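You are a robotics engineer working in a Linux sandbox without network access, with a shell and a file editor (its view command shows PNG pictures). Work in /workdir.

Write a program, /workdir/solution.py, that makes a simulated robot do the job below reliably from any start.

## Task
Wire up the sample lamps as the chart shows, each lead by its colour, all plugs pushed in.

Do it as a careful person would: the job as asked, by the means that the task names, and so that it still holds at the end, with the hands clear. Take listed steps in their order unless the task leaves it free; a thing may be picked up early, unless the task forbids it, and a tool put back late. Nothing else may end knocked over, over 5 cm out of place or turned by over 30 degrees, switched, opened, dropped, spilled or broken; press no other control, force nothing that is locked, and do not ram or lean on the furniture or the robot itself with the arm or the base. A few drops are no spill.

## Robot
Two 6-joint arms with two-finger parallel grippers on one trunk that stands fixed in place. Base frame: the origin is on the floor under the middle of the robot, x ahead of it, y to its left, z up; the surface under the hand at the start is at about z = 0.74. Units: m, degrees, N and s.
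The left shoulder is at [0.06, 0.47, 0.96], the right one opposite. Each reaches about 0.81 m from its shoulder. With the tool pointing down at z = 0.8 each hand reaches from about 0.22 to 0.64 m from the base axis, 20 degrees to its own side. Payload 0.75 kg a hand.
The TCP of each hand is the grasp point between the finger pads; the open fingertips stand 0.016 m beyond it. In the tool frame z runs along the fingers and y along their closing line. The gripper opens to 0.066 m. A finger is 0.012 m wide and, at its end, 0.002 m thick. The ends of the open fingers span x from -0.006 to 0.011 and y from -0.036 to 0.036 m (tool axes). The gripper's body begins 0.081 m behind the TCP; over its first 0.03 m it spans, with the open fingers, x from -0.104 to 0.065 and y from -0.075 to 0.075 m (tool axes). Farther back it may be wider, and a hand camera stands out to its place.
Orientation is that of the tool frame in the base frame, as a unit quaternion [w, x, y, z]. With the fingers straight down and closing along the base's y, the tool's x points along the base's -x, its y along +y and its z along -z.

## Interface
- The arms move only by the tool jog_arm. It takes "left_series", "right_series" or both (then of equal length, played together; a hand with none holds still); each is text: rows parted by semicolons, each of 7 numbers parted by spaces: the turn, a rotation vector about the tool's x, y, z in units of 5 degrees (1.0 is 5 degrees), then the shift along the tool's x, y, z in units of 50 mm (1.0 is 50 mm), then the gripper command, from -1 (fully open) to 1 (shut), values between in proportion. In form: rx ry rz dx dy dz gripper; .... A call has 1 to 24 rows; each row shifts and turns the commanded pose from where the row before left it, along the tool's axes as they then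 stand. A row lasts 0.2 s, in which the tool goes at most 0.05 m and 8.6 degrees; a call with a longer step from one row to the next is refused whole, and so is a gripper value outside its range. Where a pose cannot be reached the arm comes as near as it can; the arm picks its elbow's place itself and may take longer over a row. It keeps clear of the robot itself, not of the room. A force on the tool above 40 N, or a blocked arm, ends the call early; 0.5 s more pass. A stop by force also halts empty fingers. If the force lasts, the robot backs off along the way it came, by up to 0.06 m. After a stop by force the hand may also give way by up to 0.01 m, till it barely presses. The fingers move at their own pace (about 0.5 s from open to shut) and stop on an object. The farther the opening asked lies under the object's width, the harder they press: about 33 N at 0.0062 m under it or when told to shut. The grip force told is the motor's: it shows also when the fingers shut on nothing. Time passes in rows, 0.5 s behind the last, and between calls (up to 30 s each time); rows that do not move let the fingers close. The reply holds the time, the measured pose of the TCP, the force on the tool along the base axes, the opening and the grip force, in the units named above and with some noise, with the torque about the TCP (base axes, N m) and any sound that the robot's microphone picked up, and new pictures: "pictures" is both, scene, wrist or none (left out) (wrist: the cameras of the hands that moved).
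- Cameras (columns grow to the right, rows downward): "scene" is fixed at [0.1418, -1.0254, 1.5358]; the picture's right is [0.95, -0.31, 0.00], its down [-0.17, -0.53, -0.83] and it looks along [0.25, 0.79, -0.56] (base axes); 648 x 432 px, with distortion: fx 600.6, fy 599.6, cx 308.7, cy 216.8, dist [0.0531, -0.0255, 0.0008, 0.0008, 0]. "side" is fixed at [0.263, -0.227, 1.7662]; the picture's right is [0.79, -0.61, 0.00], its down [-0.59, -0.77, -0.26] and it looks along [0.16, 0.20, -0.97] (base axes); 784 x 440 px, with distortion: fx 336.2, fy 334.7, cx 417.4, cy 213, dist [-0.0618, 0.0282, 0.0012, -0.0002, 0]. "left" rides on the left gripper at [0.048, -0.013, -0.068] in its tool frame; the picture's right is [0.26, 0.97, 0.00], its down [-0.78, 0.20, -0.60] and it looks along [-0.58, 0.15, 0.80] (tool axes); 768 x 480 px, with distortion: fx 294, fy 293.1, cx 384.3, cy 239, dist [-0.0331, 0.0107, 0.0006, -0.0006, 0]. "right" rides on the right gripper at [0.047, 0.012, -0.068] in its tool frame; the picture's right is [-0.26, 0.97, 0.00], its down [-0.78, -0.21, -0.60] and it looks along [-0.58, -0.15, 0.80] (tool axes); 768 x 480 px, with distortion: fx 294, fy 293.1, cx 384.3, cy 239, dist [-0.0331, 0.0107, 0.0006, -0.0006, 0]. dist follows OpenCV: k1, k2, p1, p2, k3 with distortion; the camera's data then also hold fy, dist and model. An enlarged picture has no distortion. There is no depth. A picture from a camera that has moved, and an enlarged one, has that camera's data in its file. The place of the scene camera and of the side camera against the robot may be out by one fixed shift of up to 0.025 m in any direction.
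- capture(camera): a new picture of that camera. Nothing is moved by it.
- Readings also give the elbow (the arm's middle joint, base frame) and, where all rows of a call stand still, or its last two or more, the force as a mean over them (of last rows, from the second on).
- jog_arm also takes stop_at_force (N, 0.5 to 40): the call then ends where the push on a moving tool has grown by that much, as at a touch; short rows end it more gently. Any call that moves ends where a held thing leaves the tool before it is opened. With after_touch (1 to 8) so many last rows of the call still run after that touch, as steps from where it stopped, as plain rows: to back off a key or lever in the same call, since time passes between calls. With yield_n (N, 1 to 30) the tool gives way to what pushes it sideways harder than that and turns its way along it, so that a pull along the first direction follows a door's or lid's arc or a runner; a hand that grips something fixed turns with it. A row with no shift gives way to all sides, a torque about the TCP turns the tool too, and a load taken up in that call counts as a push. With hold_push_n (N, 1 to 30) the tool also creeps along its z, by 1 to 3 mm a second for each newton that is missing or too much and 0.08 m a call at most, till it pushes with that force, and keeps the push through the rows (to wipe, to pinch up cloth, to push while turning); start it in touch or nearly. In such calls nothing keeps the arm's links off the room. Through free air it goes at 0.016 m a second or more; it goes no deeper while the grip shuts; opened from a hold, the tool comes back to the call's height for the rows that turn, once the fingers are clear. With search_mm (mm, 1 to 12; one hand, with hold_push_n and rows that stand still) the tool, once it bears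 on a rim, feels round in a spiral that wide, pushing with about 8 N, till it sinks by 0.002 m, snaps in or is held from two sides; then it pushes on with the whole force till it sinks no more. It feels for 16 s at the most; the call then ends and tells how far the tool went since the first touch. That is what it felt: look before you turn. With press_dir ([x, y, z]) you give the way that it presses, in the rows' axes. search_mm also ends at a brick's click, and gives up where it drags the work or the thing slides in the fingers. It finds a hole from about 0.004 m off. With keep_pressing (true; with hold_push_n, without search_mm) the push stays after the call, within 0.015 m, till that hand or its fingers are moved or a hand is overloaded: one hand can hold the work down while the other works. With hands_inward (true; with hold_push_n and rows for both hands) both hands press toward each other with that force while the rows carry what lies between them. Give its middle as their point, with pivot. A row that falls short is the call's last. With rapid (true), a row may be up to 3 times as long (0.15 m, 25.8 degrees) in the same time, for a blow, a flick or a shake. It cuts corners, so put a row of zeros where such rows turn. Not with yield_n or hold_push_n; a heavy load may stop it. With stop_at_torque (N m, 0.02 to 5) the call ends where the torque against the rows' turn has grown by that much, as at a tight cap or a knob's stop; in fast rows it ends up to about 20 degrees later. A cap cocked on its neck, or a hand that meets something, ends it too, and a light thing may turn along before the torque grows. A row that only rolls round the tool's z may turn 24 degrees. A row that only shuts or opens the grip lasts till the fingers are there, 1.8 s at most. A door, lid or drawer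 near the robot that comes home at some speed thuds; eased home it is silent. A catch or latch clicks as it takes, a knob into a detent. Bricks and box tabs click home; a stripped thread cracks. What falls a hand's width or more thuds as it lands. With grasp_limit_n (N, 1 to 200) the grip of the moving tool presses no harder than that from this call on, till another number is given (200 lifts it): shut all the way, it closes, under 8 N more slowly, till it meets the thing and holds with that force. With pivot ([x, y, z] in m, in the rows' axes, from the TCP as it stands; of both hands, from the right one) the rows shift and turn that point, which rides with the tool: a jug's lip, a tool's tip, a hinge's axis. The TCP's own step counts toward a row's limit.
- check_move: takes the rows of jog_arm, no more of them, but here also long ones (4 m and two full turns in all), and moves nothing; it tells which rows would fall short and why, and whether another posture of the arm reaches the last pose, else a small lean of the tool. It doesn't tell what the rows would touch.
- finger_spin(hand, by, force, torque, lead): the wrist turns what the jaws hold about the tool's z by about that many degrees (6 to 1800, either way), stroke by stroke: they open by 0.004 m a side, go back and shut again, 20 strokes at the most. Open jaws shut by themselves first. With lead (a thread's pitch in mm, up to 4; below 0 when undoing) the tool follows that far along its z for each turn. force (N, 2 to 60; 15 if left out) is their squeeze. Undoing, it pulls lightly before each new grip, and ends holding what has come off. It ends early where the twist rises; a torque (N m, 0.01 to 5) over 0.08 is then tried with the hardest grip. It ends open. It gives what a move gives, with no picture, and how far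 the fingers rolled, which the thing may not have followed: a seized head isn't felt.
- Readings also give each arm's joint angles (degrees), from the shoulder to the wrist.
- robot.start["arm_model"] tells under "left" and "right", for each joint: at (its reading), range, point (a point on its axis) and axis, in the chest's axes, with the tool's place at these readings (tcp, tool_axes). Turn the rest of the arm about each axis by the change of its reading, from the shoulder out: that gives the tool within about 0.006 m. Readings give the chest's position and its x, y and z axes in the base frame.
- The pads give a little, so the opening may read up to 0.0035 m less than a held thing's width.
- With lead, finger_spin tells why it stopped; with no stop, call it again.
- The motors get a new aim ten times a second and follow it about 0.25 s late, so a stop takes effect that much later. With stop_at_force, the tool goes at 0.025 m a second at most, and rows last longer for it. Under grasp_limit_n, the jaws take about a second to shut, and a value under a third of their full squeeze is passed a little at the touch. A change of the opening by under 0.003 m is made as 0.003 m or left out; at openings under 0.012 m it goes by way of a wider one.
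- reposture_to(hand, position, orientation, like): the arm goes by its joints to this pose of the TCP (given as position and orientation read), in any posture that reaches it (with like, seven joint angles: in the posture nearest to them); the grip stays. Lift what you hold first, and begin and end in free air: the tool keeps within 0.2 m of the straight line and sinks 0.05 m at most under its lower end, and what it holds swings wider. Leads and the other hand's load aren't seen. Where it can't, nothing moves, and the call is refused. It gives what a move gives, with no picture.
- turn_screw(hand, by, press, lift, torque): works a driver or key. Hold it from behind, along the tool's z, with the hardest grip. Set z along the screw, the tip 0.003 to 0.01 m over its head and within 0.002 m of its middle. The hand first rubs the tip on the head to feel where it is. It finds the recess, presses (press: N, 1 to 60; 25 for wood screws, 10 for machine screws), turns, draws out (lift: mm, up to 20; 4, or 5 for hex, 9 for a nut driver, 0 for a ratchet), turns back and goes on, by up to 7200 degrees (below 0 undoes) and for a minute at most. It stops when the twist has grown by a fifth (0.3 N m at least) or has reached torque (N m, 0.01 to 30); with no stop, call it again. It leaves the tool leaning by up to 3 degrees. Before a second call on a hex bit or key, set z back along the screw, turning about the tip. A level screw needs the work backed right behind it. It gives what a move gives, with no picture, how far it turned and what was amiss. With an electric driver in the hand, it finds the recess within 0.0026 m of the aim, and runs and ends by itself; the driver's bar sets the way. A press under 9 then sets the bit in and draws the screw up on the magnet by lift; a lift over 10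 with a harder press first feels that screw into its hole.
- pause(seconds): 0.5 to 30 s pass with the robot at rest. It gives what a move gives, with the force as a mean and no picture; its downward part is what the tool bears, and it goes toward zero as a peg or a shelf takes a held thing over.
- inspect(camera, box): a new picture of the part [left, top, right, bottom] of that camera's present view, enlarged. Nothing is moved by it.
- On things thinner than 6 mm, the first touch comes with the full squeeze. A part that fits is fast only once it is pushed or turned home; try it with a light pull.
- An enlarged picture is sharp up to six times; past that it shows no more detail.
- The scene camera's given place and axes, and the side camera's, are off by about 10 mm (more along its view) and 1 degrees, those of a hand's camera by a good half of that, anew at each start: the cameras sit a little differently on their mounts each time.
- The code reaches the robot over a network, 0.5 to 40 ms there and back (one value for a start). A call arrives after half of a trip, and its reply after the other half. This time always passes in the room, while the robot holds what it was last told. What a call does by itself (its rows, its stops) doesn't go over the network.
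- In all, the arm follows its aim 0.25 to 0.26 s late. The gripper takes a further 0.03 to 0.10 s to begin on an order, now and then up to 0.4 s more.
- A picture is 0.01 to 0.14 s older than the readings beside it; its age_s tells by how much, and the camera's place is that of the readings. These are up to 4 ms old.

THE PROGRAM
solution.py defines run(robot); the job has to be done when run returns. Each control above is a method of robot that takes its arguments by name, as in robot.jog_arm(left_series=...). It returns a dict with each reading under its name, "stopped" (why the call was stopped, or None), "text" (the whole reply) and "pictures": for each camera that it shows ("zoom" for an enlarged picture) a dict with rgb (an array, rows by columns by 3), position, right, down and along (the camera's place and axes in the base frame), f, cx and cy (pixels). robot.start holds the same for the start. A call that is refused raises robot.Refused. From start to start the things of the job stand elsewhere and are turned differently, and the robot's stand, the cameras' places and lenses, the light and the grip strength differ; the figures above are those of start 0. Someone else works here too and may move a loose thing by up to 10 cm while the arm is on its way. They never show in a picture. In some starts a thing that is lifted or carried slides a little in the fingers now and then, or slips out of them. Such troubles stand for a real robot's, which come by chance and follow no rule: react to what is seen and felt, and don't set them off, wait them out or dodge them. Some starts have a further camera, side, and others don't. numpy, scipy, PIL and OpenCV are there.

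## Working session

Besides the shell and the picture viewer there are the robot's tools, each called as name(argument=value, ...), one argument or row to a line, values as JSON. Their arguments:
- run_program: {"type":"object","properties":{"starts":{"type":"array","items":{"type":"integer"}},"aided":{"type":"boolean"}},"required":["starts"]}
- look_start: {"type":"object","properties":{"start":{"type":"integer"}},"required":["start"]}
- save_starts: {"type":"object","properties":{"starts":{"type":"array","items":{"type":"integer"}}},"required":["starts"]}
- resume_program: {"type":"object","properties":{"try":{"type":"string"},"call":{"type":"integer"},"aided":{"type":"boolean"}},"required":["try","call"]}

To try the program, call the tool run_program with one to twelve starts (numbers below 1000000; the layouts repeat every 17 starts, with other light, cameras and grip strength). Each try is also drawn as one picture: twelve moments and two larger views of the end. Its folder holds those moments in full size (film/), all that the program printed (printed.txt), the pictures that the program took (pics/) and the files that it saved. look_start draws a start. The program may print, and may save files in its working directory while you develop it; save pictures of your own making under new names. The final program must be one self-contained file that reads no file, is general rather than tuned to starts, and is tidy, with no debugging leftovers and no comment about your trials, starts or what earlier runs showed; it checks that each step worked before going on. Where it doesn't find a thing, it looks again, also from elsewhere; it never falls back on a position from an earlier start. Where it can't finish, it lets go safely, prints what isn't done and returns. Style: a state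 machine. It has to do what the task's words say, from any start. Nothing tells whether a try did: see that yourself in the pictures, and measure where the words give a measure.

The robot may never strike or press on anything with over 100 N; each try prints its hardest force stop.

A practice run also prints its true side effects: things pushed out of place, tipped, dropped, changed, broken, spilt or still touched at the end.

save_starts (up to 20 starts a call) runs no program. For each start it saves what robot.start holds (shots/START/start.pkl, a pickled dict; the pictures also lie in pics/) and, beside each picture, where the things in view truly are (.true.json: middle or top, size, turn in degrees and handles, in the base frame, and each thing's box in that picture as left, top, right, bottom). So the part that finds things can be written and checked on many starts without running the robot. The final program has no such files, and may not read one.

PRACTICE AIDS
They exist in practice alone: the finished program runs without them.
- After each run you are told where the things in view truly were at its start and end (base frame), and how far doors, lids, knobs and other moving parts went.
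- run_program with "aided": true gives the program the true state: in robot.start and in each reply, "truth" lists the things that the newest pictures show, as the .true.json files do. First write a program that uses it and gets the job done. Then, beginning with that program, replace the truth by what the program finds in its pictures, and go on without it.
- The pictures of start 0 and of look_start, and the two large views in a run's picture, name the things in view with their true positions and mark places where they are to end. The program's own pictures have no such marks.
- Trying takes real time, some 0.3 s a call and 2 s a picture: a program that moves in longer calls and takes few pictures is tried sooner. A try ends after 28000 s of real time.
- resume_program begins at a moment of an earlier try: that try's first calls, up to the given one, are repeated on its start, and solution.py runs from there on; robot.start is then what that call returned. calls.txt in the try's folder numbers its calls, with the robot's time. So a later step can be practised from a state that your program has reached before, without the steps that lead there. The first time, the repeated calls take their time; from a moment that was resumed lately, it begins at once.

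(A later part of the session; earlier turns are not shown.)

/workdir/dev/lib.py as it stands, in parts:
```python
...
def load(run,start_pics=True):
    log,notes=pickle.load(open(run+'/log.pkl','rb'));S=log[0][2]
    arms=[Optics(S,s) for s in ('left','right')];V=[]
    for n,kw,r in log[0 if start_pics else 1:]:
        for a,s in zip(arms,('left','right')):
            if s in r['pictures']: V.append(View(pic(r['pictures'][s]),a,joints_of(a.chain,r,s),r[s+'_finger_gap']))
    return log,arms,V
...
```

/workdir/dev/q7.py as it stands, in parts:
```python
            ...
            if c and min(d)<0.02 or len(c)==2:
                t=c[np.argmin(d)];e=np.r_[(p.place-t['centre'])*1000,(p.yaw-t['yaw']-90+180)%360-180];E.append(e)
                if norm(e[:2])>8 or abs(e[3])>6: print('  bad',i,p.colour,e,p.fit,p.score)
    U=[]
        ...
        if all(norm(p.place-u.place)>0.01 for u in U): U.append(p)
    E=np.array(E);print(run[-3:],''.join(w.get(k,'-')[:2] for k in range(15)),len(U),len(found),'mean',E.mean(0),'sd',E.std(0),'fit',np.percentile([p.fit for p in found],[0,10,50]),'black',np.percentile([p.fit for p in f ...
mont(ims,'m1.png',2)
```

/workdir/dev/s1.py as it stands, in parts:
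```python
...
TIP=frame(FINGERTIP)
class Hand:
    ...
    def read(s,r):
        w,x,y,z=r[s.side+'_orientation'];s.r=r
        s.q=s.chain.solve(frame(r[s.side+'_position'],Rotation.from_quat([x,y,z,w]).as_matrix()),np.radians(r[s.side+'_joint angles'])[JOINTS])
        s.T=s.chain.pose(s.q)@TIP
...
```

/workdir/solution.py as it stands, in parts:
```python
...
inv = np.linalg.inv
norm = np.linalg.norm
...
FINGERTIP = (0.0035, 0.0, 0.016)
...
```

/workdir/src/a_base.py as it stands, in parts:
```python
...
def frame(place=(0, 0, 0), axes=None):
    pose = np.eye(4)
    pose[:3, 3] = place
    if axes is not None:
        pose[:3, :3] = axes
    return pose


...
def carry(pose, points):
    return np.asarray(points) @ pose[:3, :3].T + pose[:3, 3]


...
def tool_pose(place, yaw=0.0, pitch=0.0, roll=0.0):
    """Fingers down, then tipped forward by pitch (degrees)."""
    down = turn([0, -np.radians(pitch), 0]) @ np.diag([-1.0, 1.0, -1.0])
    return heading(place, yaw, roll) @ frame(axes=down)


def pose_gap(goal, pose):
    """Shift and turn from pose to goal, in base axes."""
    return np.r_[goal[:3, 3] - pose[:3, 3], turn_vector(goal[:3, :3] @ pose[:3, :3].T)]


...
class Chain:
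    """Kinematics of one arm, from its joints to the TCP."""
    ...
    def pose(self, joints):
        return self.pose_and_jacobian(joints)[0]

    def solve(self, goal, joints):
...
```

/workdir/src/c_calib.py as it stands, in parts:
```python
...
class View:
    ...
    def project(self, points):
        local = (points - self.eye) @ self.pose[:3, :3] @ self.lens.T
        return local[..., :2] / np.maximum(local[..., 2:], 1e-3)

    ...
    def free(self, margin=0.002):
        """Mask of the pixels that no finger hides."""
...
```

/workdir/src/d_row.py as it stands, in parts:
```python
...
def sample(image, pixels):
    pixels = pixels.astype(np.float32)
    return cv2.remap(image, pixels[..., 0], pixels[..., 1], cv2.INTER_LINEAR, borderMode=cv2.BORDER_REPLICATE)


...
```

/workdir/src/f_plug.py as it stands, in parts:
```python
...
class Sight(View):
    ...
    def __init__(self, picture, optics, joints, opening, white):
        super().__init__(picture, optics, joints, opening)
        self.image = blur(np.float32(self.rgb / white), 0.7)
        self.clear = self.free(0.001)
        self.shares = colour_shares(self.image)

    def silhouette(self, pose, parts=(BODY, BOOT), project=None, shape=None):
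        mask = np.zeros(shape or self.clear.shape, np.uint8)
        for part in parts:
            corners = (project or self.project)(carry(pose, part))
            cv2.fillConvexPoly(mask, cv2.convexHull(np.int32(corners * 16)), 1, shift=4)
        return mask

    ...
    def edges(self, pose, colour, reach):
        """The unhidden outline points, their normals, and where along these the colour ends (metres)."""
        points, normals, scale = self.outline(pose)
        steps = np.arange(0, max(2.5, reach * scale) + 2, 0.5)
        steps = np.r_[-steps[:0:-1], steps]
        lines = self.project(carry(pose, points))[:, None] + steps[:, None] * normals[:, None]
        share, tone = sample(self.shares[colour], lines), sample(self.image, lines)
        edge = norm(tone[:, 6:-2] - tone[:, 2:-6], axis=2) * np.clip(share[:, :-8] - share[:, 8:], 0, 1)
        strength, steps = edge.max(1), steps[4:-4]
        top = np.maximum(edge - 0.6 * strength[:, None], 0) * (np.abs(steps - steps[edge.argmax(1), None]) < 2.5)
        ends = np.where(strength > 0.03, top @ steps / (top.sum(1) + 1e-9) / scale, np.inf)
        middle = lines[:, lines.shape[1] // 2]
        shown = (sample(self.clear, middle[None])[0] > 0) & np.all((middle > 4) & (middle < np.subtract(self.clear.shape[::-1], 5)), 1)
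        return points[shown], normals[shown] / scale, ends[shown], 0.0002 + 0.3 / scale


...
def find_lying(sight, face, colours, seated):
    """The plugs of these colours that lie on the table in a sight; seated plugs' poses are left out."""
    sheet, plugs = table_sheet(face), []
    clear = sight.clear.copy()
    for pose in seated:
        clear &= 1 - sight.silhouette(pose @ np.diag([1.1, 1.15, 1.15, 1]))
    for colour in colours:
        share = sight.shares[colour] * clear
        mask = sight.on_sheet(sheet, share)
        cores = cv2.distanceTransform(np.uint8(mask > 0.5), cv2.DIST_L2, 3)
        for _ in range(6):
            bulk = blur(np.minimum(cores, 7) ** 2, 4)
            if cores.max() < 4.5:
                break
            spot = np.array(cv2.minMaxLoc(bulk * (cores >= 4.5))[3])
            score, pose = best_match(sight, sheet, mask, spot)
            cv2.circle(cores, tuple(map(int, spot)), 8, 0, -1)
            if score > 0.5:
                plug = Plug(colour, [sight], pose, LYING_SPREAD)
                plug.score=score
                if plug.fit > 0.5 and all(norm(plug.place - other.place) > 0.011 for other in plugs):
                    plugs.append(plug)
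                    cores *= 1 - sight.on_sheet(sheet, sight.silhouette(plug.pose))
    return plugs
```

```bash
cd /workdir && python3 - <<'E'
s=open('src/f_plug.py').read()
s=s.replace('''        middle = lines[:, lines.shape[1] // 2]
        shown = (sample(self.clear, middle[None])[0] > 0) & np.all((middle > 4) & (middle < np.subtract(self.clear.shape[::-1], 5)), 1)
''','''        shown = self.shows(carry(pose, points))
''')
s=s.replace('''    def silhouette(self''','''    def shows(self, points):
        """Which of these points are in the picture and clear of the fingers."""
        return sample(self.clear, self.project(points)[None])[0] > 0

    def silhouette(self''')
s=s.replace("self.clear = self.free(0.001)","self.clear = np.pad(self.free(0.001)[4:-4, 4:-4], 4)")
s=s.replace('''            if score > 0.5:
''','''            if score > 0.5 and sight.shows(carry(pose, [[-0.028, 0, 0], [0, 0, 0], [0.028, 0, 0]])).all():
''').replace("plug.fit > 0.5","plug.fit > 0.62")
open('src/f_plug.py','w').write(s)
s=open('dev/q7.py').read()
s=s.replace("E.append(e)","E.append(np.r_[e,t['centre'][:2]])").replace("norm(e[:2])>8","norm(e[:2])>16")
s=s.replace("E=np.array(E);print(","E=np.array(E);A=np.vstack([np.c_[np.ones(len(E)),0*E[:,0],-E[:,5]],np.c_[0*E[:,0],np.ones(len(E)),E[:,4]]]);b=np.r_[E[:,0],E[:,1]];x=np.linalg.lstsq(A,b)[0];E[:,:2]=(b-A@x).reshape(2,-1).T;E=E[:,:4];print(")
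s=s.replace("''.join(w.get(k,'-')[:2] for k in range(15)),","")
open('dev/q7.py','w').write(s)
E
time python3 dev/q7.py 17 2>&1 | cut -c1-200 | tail -40
```

```text
102 14 45 mean [ 0.   -0.    0.01 -1.18] sd [0.54 0.42 0.23 0.83] fit [0.69 0.78 0.95] black [0.69 0.85]
103 14 50 mean [-0.   -0.   -0.18 -0.4 ] sd [0.59 0.94 0.26 0.59] fit [0.8  0.93 0.98] black [0.87 0.96]
104 14 43 mean [-0.   -0.   -0.11 -0.33] sd [0.42 0.57 0.16 0.74] fit [0.72 0.92 0.98] black [0.72 0.94]
105 14 50 mean [ 0.    0.   -0.26 -0.61] sd [0.68 0.58 0.25 0.82] fit [0.65 0.82 0.96] black [0.65 0.81]
106 14 55 mean [ 0.   -0.   -0.08 -0.12] sd [0.33 0.49 0.39 0.72] fit [0.63 0.87 0.96] black [0.63 0.89]
107 14 49 mean [ 0.   -0.   -0.07 -1.  ] sd [0.41 0.72 0.21 0.77] fit [0.76 0.91 0.96] black [0.89 0.94]
108 14 51 mean [-0.    0.    0.5  -0.41] sd [0.46 0.88 0.19 0.67] fit [0.73 0.86 0.96] black [0.73 0.94]
109 14 42 mean [ 0.    0.   -0.08 -1.05] sd [0.63 0.51 0.2  0.89] fit [0.8  0.93 0.96] black [0.93 0.93]
110 14 39 mean [-0.   -0.   -0.07  0.3 ] sd [0.51 0.66 0.26 0.77] fit [0.78 0.83 0.96] black [0.78 0.88]
  bad 15 blue [   2.67    2.31   -0.13 -175.17] 0.776595744680851 0.5158053636550903
111 14 53 mean [ 0.    0.   -0.19 -3.65] sd [ 0.67  0.47  0.33 28.24] fit [0.76 0.86 0.96] black [0.76 0.87]
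112 13 42 mean [ 0.    0.   -0.46 -0.82] sd [0.36 0.49 0.23 0.67] fit [0.9  0.92 0.96] black [0.96 0.96]
113 14 51 mean [ 0.   -0.   -0.15 -0.82] sd [0.4  0.39 0.24 0.82] fit [0.67 0.81 0.96] black [0.67 0.86]
114 14 45 mean [-0.    0.    0.04  0.11] sd [0.44 0.6  0.27 0.53] fit [0.82 0.91 0.96] black [0.82 0.9 ]
  bad 0 red [  6.78  -0.44  -0.21 179.42] 0.782608695652174 0.5411014556884766
115 14 42 mean [-0.    0.   -0.24  5.43] sd [ 0.36  0.45  0.2  32.32] fit [0.75 0.8  0.95] black [0.75 0.92]
116 14 49 mean [-0.    0.   -0.04  0.63] sd [0.45 0.37 0.22 0.71] fit [0.74 0.93 0.96] black [0.74 0.88]
117 14 41 mean [ 0.    0.   -0.22  0.04] sd [0.39 0.37 0.16 0.77] fit [0.87 0.93 0.97] black [0.89 0.97]
118 14 34 mean [ 0.   -0.   -0.15 -0.95] sd [0.41 0.53 0.32 0.97] fit [0.68 0.9  0.97] black [0.68 0.84]
real	1m21.146s
user	1m23.445s
sys	0m2.660s
```

View /workdir/v/m1.png

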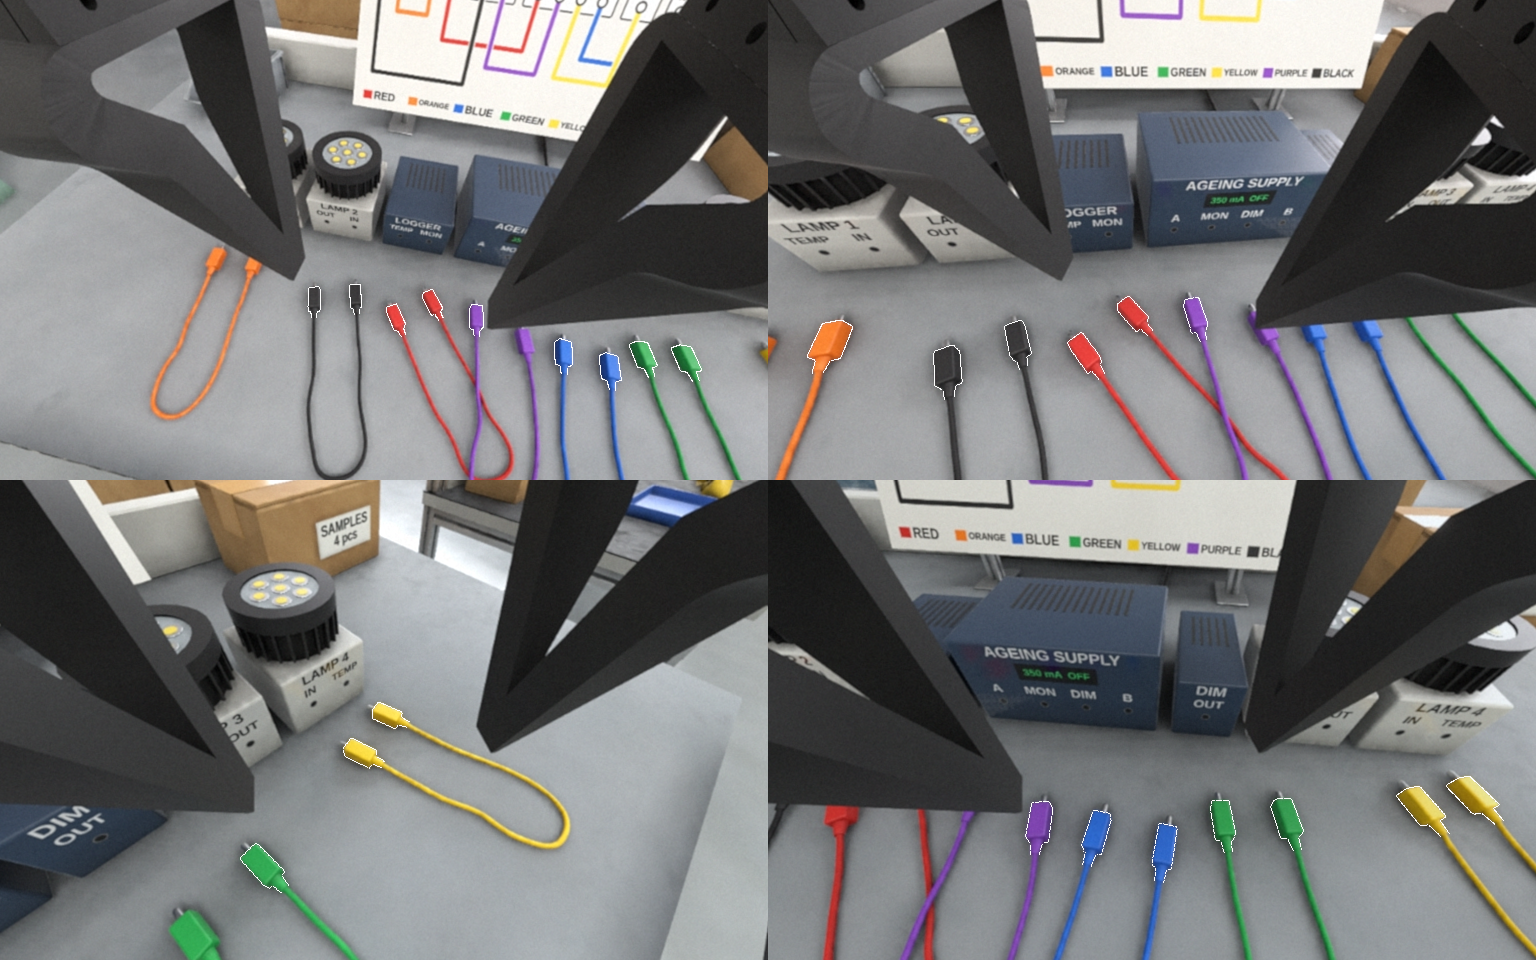

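```bash
cd /workdir && cat > dev/q8.py <<'E'
exec(open('/workdir/dev/lib.py').read())
np.set_printoptions(precision=0,suppress=True)
S=pickle.load(open('shots/0/start.pkl','rb'));c=Chain(S,'right');TIP=frame(FINGERTIP)
for x,z,yaw in ((0.496,0.767,0),(0.552,0.767,0),(0.40,0.744,0),(0.46,0.744,0),(0.46,0.744,-35),(0.46,0.744,35),(0.50,0.744,-20)):
  for pitch,roll in ((20,0),(25,0),(32,0),(25,15),(30,20)):
    q=np.radians([30,20,110,-30,40,60]);out=[]
    for y in np.arange(-0.3,0.3,0.005):
        T=tool_pose([x,y,z],yaw,pitch,roll)@inv(TIP);q=c.solve(T,q)
        if norm(pose_gap(T,c.pose(q)))>1e-4 or np.degrees(q[1])>70: break
        out.append((y,np.degrees(q)))
    a=[o for o in out if o[1][1]<62]
    print(x,z,yaw,'pitch',pitch,'roll',roll,f'ymax {out[-1][0]:.3f}',out[-1][1],f'J2<62: {a[-1][0]:.3f}',a[-1][1])
for x in (0.496,0.552):
  for y in (-0.46,-0.40,-0.33,-0.25):
    print(x,y,*[np.degrees(c.solve(tool_pose([x,y,0.767],0,p,0)@inv(TIP),np.radians([10,20,110,-10,30,20])))[[1,2,3,4]] for p in (15,20,25,30)])
E
python3 dev/q8.py
```

```text
0.496 0.767 0 pitch 20 roll 0 ymax 0.005 [ 52.  69.  28. -17.  71.  56.] J2<62: -0.020 [ 51.  61.  45. -17.  62.  57.]
0.496 0.767 0 pitch 25 roll 0 ymax 0.015 [ 54.  69.  31. -22.  67.  61.] J2<62: -0.010 [ 53.  61.  47. -23.  59.  63.]
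0.496 0.767 0 pitch 32 roll 0 ymax 0.030 [ 57.  69.  32. -30.  63.  67.] J2<62: 0.005 [ 56.  62.  48. -32.  56.  70.]
0.496 0.767 0 pitch 25 roll 15 ymax 0.065 [ 54.  69.  32. -15.  54.  64.] J2<62: 0.040 [ 53.  61.  47. -16.  46.  65.]
0.496 0.767 0 pitch 30 roll 20 ymax 0.085 [ 56.  68.  36. -20.  45.  72.] J2<62: 0.060 [ 55.  61.  50. -23.  38.  74.]
0.552 0.767 0 pitch 20 roll 0 ymax -0.045 [ 45.  69.  29. -15.  68.  49.] J2<62: -0.070 [ 43.  61.  44. -16.  61.  49.]
0.552 0.767 0 pitch 25 roll 0 ymax -0.030 [ 47.  69.  30. -20.  65.  54.] J2<62: -0.055 [ 46.  61.  45. -21.  57.  55.]
0.552 0.767 0 pitch 32 roll 0 ymax -0.010 [ 50.  70.  31. -28.  61.  60.] J2<62: -0.040 [ 48.  61.  48. -30.  52.  63.]
0.552 0.767 0 pitch 25 roll 15 ymax 0.020 [ 47.  69.  31. -11.  52.  55.] J2<62: -0.005 [ 46.  62.  46. -11.  45.  55.]
0.552 0.767 0 pitch 30 roll 20 ymax 0.045 [ 49.  69.  34. -15.  44.  63.] J2<62: 0.015 [ 47.  61.  50. -17.  36.  63.]
0.4 0.744 0 pitch 20 roll 0 ymax 0.060 [ 63.  69.  33. -19.  69.  68.] J2<62: 0.035 [ 62.  61.  49. -20.  61.  70.]
0.4 0.744 0 pitch 25 roll 0 ymax 0.065 [ 65.  68.  36. -25.  66.  73.] J2<62: 0.040 [ 64.  61.  51. -26.  59.  76.]
0.4 0.744 0 pitch 32 roll 0 ymax 0.075 [ 67.  70.  36. -33.  65.  79.] J2<62: 0.045 [ 66.  61.  54. -35.  57.  84.]
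0.4 0.744 0 pitch 25 roll 15 ymax 0.115 [  65.   69.   37.  159.  -52. -102.] J2<62: 0.090 [  64.   61.   52.  157.  -45. -100.]
0.4 0.744 0 pitch 30 roll 20 ymax 0.135 [ 66.  70.  37. -28.  47.  86.] J2<62: 0.105 [ 65.  61.  54. -32.  38.  92.]
0.46 0.744 0 pitch 20 roll 0 ymax 0.025 [ 56.  69.  33. -18.  67.  62.] J2<62: 0.000 [ 55.  62.  48. -19.  60.  63.]
0.46 0.744 0 pitch 25 roll 0 ymax 0.035 [ 58.  69.  34. -23.  65.  66.] J2<62: 0.010 [ 57.  62.  49. -25.  57.  68.]
0.46 0.744 0 pitch 32 roll 0 ymax 0.045 [ 61.  69.  37. -32.  61.  73.] J2<62: 0.015 [ 59.  61.  53. -35.  53.  77.]
0.46 0.744 0 pitch 25 roll 15 ymax 0.085 [ 58.  70.  35. -18.  51.  70.] J2<62: 0.055 [ 57.  61.  52. -19.  42.  71.]
0.46 0.744 0 pitch 30 roll 20 ymax 0.105 [  60.   70.   37.  156.  -44. -102.] J2<62: 0.075 [ 58.  62.  53. 152. -36. -98.]
0.46 0.744 -35 pitch 20 roll 0 ymax -0.025 [ 55.  69.  34. -20.  78.  94.] J2<62: -0.050 [ 53.  61.  49. -21.  71.  96.]
0.46 0.744 -35 pitch 25 roll 0 ymax -0.025 [ 56.  70.  34. -25.  79.  97.] J2<62: -0.055 [ 55.  61.  51. -27.  70.  99.]
0.46 0.744 -35 pitch 32 roll 0 ymax -0.030 [ 58.  70.  36. -33.  79. 101.] J2<62: -0.060 [ 57.  61.  53. -34.  71. 105.]
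0.46 0.744 -35 pitch 25 roll 15 ymax 0.030 [ 60.  68.  37. -29.  65. 108.] J2<62: 0.005 [ 58.  61.  51. -31.  58. 111.]
0.46 0.744 -35 pitch 30 roll 20 ymax 0.040 [ 62.  69.  39. -37.  62. 117.] J2<62: 0.010 [ 60.  61.  55. -40.  54. 122.]
0.46 0.744 35 pitch 20 roll 0 ymax 0.055 [55. 68. 35. -8. 58. 23.] J2<62: 0.030 [53. 61. 49. -8. 51. 22.]
0.46 0.744 35 pitch 25 roll 0 ymax 0.075 [ 56.  69.  34. -11.  54.  26.] J2<62: 0.050 [ 55.  62.  49. -12.  46.  26.]
0.46 0.744 35 pitch 32 roll 0 ymax 0.095 [  58.   69.   38. -197.  -45.  212.] J2<62: 0.070 [  57.   62.   52. -199.  -38.  214.]
0.46 0.744 35 pitch 25 roll 15 ymax 0.095 [53. 70. 35.  7. 47. 18.] J2<62: 0.065 [51. 62. 51. 10. 39. 13.]
0.46 0.744 35 pitch 30 roll 20 ymax 0.115 [53. 69. 38. 11. 38. 17.] J2<62: 0.085 [52. 62. 53. 16. 31. 11.]
0.5 0.744 -20 pitch 20 roll 0 ymax -0.030 [ 51.  70.  32. -20.  73.  76.] J2<62: -0.060 [ 49.  61.  49. -21.  64.  78.]
0.5 0.744 -20 pitch 25 roll 0 ymax -0.025 [ 53.  70.  33. -25.  71.  80.] J2<62: -0.055 [ 51.  61.  50. -27.  63.  82.]
0.5 0.744 -20 pitch 32 roll 0 ymax -0.025 [ 55.  68.  38. -33.  68.  87.] J2<62: -0.050 [ 54.  62.  52. -35.  62.  90.]
0.5 0.744 -20 pitch 25 roll 15 ymax 0.030 [ 55.  68.  37. -25.  56.  89.] J2<62: 0.005 [ 53.  62.  51. -26.  49.  91.]
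0.5 0.744 -20 pitch 30 roll 20 ymax 0.050 [ 57.  70.  37. -32.  52.  98.] J2<62: 0.020 [ 56.  62.  53. -36.  44. 103.]
0.496 -0.46 [ 26. 113.  -1.  26.] [ 25. 117.  -2.  18.] [ 24. 121.  -4.  10.] [ 24. 125. -28.   2.]
0.496 -0.4 [ 27. 111.  -6.  27.] [ 26. 115. -11.  20.] [ 25. 119. -23.  12.] [ 24. 123. -63.   7.]
0.496 -0.33 [ 30. 106. -10.  30.] [ 28. 111. -18.  23.] [ 27. 115. -32.  17.] [ 27. 118. -58.  13.]
0.496 -0.25 [ 34.  97. -13.  36.] [ 33. 102. -21.  30.] [ 32. 106. -33.  25.] [ 31. 109. -50.  21.]
0.552 -0.46 [34. 98. -1. 33.] [ 32. 103.  -1.  25.] [ 31. 108.  -2.  17.] [ 30. 112.  -5.   9.]
0.552 -0.4 [35. 97. -4. 34.] [ 33. 101.  -7.  26.] [ 31. 106. -13.  18.] [ 31. 110. -28.  11.]
0.552 -0.33 [37. 92. -7. 37.] [ 35.  97. -13.  30.] [ 34. 101. -21.  23.] [ 33. 106. -37.  16.]
0.552 -0.25 [ 42.  83. -10.  43.] [ 40.  88. -16.  36.] [ 38.  92. -24.  29.] [ 37.  97. -37.  24.]
```

```bash
cd /workdir; ls -la . src dev runs | head -120; cat src/a_base.py
```

```text
.:
total 44
drwxr-xr-x  9 agent agent 4096 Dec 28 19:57 .
drwxr-xr-x 22 root  root  4096 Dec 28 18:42 ..
drwxr-xr-x  2 agent agent 4096 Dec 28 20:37 dev
drwxr-xr-x  2 agent agent 4096 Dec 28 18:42 pics
drwxr-xr-x 28 agent agent 4096 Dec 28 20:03 runs
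drwxr-xr-x 19 agent agent 4096 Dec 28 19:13 shots
-rw-r--r--  1 agent agent 6711 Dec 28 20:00 solution.py
drwxr-xr-x  2 agent agent 4096 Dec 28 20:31 src
drwxr-xr-x  3 agent agent 4096 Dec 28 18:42 start0
drwxr-xr-x  2 agent agent 4096 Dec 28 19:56 v

dev:
total 144
drwxr-xr-x 2 agent agent 4096 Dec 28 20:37 .
drwxr-xr-x 9 agent agent 4096 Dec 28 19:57 ..
-rw-r--r-- 1 agent agent 4766 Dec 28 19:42 arm1.py
-rw-r--r-- 1 agent agent 4236 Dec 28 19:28 ba.py
-rw-r--r-- 1 agent agent 1761 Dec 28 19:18 base.py
-rw-r--r-- 1 agent agent  401 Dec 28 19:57 chk.py
-rw-r--r-- 1 agent agent 1626 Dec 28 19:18 e1.py
-rw-r--r-- 1 agent agent 1080 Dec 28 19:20 e2.py
-rw-r--r-- 1 agent agent 1166 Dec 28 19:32 e3.py
-rw-r--r-- 1 agent agent 1032 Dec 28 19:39 e4.py
-rw-r--r-- 1 agent agent  524 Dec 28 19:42 e5.py
-rw-r--r-- 1 agent agent 1828 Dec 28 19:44 e6.py
-rw-r--r-- 1 agent agent 2712 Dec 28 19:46 e7.py
-rw-r--r-- 1 agent agent 3479 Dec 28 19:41 fing.py
-rw-r--r-- 1 agent agent 2725 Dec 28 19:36 fit.py
-rw-r--r-- 1 agent agent 2495 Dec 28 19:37 geo.py
-rw-r--r-- 1 agent agent 1681 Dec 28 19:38 geo2.py
-rw-r--r-- 1 agent agent  921 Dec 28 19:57 harness.py
-rw-r--r-- 1 agent agent 1379 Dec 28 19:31 kin.py
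-rw-r--r-- 1 agent agent 2339 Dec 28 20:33 lib.py
-rw-r--r-- 1 agent agent  863 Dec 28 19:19 mont.py
-rw-r--r-- 1 agent agent  648 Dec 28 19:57 q1.py
-rw-r--r-- 1 agent agent  442 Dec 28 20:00 q2.py
-rw-r--r-- 1 agent agent  883 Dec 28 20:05 q3.py
-rw-r--r-- 1 agent agent  882 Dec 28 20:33 q4.py
-rw-r--r-- 1 agent agent  343 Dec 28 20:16 q5.py
-rw-r--r-- 1 agent agent 1551 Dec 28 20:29 q6.py
-rw-r--r-- 1 agent agent 1480 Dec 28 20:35 q7.py
-rw-r--r-- 1 agent agent  990 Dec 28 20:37 q8.py
-rw-r--r-- 1 agent agent 2669 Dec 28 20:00 s1.py
-rw-r--r-- 1 agent agent 1281 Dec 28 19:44 t1.py
-rw-r--r-- 1 agent agent  628 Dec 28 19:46 t2.py
-rw-r--r-- 1 agent agent 1095 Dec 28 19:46 t3.py
-rw-r--r-- 1 agent agent 3732 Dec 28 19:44 vis1.py

runs:
total 112
drwxr-xr-x 28 agent agent 4096 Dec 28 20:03 .
drwxr-xr-x  9 agent agent 4096 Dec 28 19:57 ..
drwxr-xr-x  3 agent agent 4096 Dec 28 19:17 002_start9
drwxr-xr-x  4 agent agent 4096 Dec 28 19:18 003_start0
drwxr-xr-x  4 agent agent 4096 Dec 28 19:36 004_start0
drwxr-xr-x  4 agent agent 4096 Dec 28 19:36 004_start1
drwxr-xr-x  4 agent agent 4096 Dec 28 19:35 005_start0
drwxr-xr-x  4 agent agent 4096 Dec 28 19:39 006_start0
drwxr-xr-x  4 agent agent 4096 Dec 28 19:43 007_start0
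drwxr-xr-x  4 agent agent 4096 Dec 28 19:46 008_start0
drwxr-xr-x  4 agent agent 4096 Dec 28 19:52 009_start0
drwxr-xr-x  4 agent agent 4096 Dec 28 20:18 010_start102
drwxr-xr-x  4 agent agent 4096 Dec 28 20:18 011_start103
drwxr-xr-x  4 agent agent 4096 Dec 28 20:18 011_start104
drwxr-xr-x  4 agent agent 4096 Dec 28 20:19 011_start105
drwxr-xr-x  4 agent agent 4096 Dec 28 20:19 011_start106
drwxr-xr-x  4 agent agent 4096 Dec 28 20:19 011_start107
drwxr-xr-x  4 agent agent 4096 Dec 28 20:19 011_start108
drwxr-xr-x  4 agent agent 4096 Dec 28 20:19 011_start109
drwxr-xr-x  4 agent agent 4096 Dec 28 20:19 011_start110
drwxr-xr-x  4 agent agent 4096 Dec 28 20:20 011_start111
drwxr-xr-x  4 agent agent 4096 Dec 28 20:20 011_start112
drwxr-xr-x  4 agent agent 4096 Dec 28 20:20 011_start113
drwxr-xr-x  4 agent agent 4096 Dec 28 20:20 011_start114
drwxr-xr-x  4 agent agent 4096 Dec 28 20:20 012_start115
drwxr-xr-x  4 agent agent 4096 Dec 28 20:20 012_start116
drwxr-xr-x  4 agent agent 4096 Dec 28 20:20 012_start117
drwxr-xr-x  4 agent agent 4096 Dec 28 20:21 012_start118

src:
total 44
drwxr-xr-x 2 agent agent 4096 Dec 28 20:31 .
drwxr-xr-x 9 agent agent 4096 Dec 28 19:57 ..
-rw-r--r-- 1 agent agent 4003 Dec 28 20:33 a_base.py
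-rw-r--r-- 1 agent agent 9410 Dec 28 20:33 c_calib.py
-rw-r--r-- 1 agent agent 7290 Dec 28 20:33 d_row.py
-rw-r--r-- 1 agent agent 2515 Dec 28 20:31 e_chart.py
-rw-r--r-- 1 agent agent 8166 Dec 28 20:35 f_plug.py
from collections import Counter
from itertools import combinations, product

import cv2
import numpy as np
from scipy.optimize import least_squares
from scipy.sparse import coo_matrix
from scipy.sparse.csgraph import connected_components
from scipy.spatial.transform import Rotation

inv = np.linalg.inv
norm = np.linalg.norm

TABLE_Z = 0.74
SOCKET_HEIGHT = 0.03
HUES = {'red': (-25, 13, 0.08), 'orange': (13, 39, 0.08), 'yellow': (39, 80, 0.08),
        'green': (80, 180, 0.06), 'blue': (180, 245, 0.3), 'purple': (245, 320, 0.08)}
LYING_SPREAD = (6, 6, 0.7, 3, 2, 15)
JOINTS = [0, 1, 3, 4, 5, 6]
FINGERTIP = (0.0035, 0.0, 0.016)
FINGER = np.array([[-1.3, 0, 16], [8.5, 0, 16], [8.5, 1.3, 16], [-1.3, 1.3, 16],
                   [-32, 2, -80], [16, 3, -56], [12, 70, -56], [-32, 130, -60]]) / 1000


class NotSeen(Exception):
    """Something that is needed does not show in the pictures."""


def turn(vector):
    """Rotation matrix of a rotation vector."""
    return cv2.Rodrigues(np.asarray(vector, float))[0]


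def turn_vector(matrix):
    return Rotation.from_matrix(matrix).as_rotvec()


def frame(place=(0, 0, 0), axes=None):
    pose = np.eye(4)
    pose[:3, 3] = place
    if axes is not None:
        pose[:3, :3] = axes
    return pose


def twist(step):
    return frame(step[:3], turn(step[3:]))


def carry(pose, points):
    return np.asarray(points) @ pose[:3, :3].T + pose[:3, 3]


def heading(place, yaw=0.0, roll=0.0):
    """Frame whose x points level at that yaw and which is rolled about it (degrees)."""
    return frame(place, turn([0, 0, np.radians(yaw)]) @ turn([np.radians(roll), 0, 0]))


def tool_pose(place, yaw=0.0, pitch=0.0, roll=0.0):
    """Fingers down, then tipped forward by pitch (degrees)."""
    down = turn([0, -np.radians(pitch), 0]) @ np.diag([-1.0, 1.0, -1.0])
    return heading(place, yaw, roll) @ frame(axes=down)


def pose_gap(goal, pose):
    """Shift and turn from pose to goal, in base axes."""
    return np.r_[goal[:3, 3] - pose[:3, 3], turn_vector(goal[:3, :3] @ pose[:3, :3].T)]


def camera_pose(picture):
    axes = np.array([picture['right'], picture['down'], picture['along']]).T
    return frame(picture['position'], Rotation.from_matrix(axes).as_matrix())


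class Chain:
    """Kinematics of one arm, from its joints to the TCP."""

    def __init__(self, start, side):
        model, chest = start['arm_model'][side], np.round(start['chest position'], 3)
        self.rest = np.radians(model['at'])[JOINTS]
        self.limits = np.radians(model['range'])[JOINTS]
        self.points = np.array(model['point'])[JOINTS] + chest
        self.axes = np.array(model['axis'])[JOINTS]
        self.axes /= norm(self.axes, axis=1)[:, None]
        axes = Rotation.from_matrix(np.array(model['tool_axes']).T).as_matrix()
        self.tool = frame(model['tcp'] + chest, axes)

    def pose_and_jacobian(self, joints):
        pose, points, axes = np.eye(4), [], []
        for point, axis, angle in zip(self.points, self.axes, joints - self.rest):
            points.append(carry(pose, point))
            axes.append(pose[:3, :3] @ axis)
            rotation = turn(axis * angle)
            pose = pose @ frame(point - rotation @ point, rotation)
        pose = pose @ self.tool
        return pose, np.hstack([np.cross(axes, pose[:3, 3] - np.array(points)), axes]).T

    def pose(self, joints):
        return self.pose_and_jacobian(joints)[0]

    def solve(self, goal, joints):
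        for _ in range(40):
            pose, jacobian = self.pose_and_jacobian(joints)
            gap = pose_gap(goal, pose)
            if np.abs(gap).max() < 1e-6:
                break
            step = np.linalg.solve(jacobian.T @ jacobian + 1e-6 * np.eye(6), jacobian.T @ gap)
            joints = joints + step * min(1, 0.3 / np.abs(step).max())
        return joints
FSIG=0.7
FINGER_EDGES = np.array([[[-4.45, 0.72, 6], [-1.3, 0, 16]], [[-1.3, 0, 16], [8.5, 0, 16]],
                         [[8.5, 1.3, 16], [8.7, 8.4, 8]]]) / 1000
BZ=0.004;BT=0.5
```

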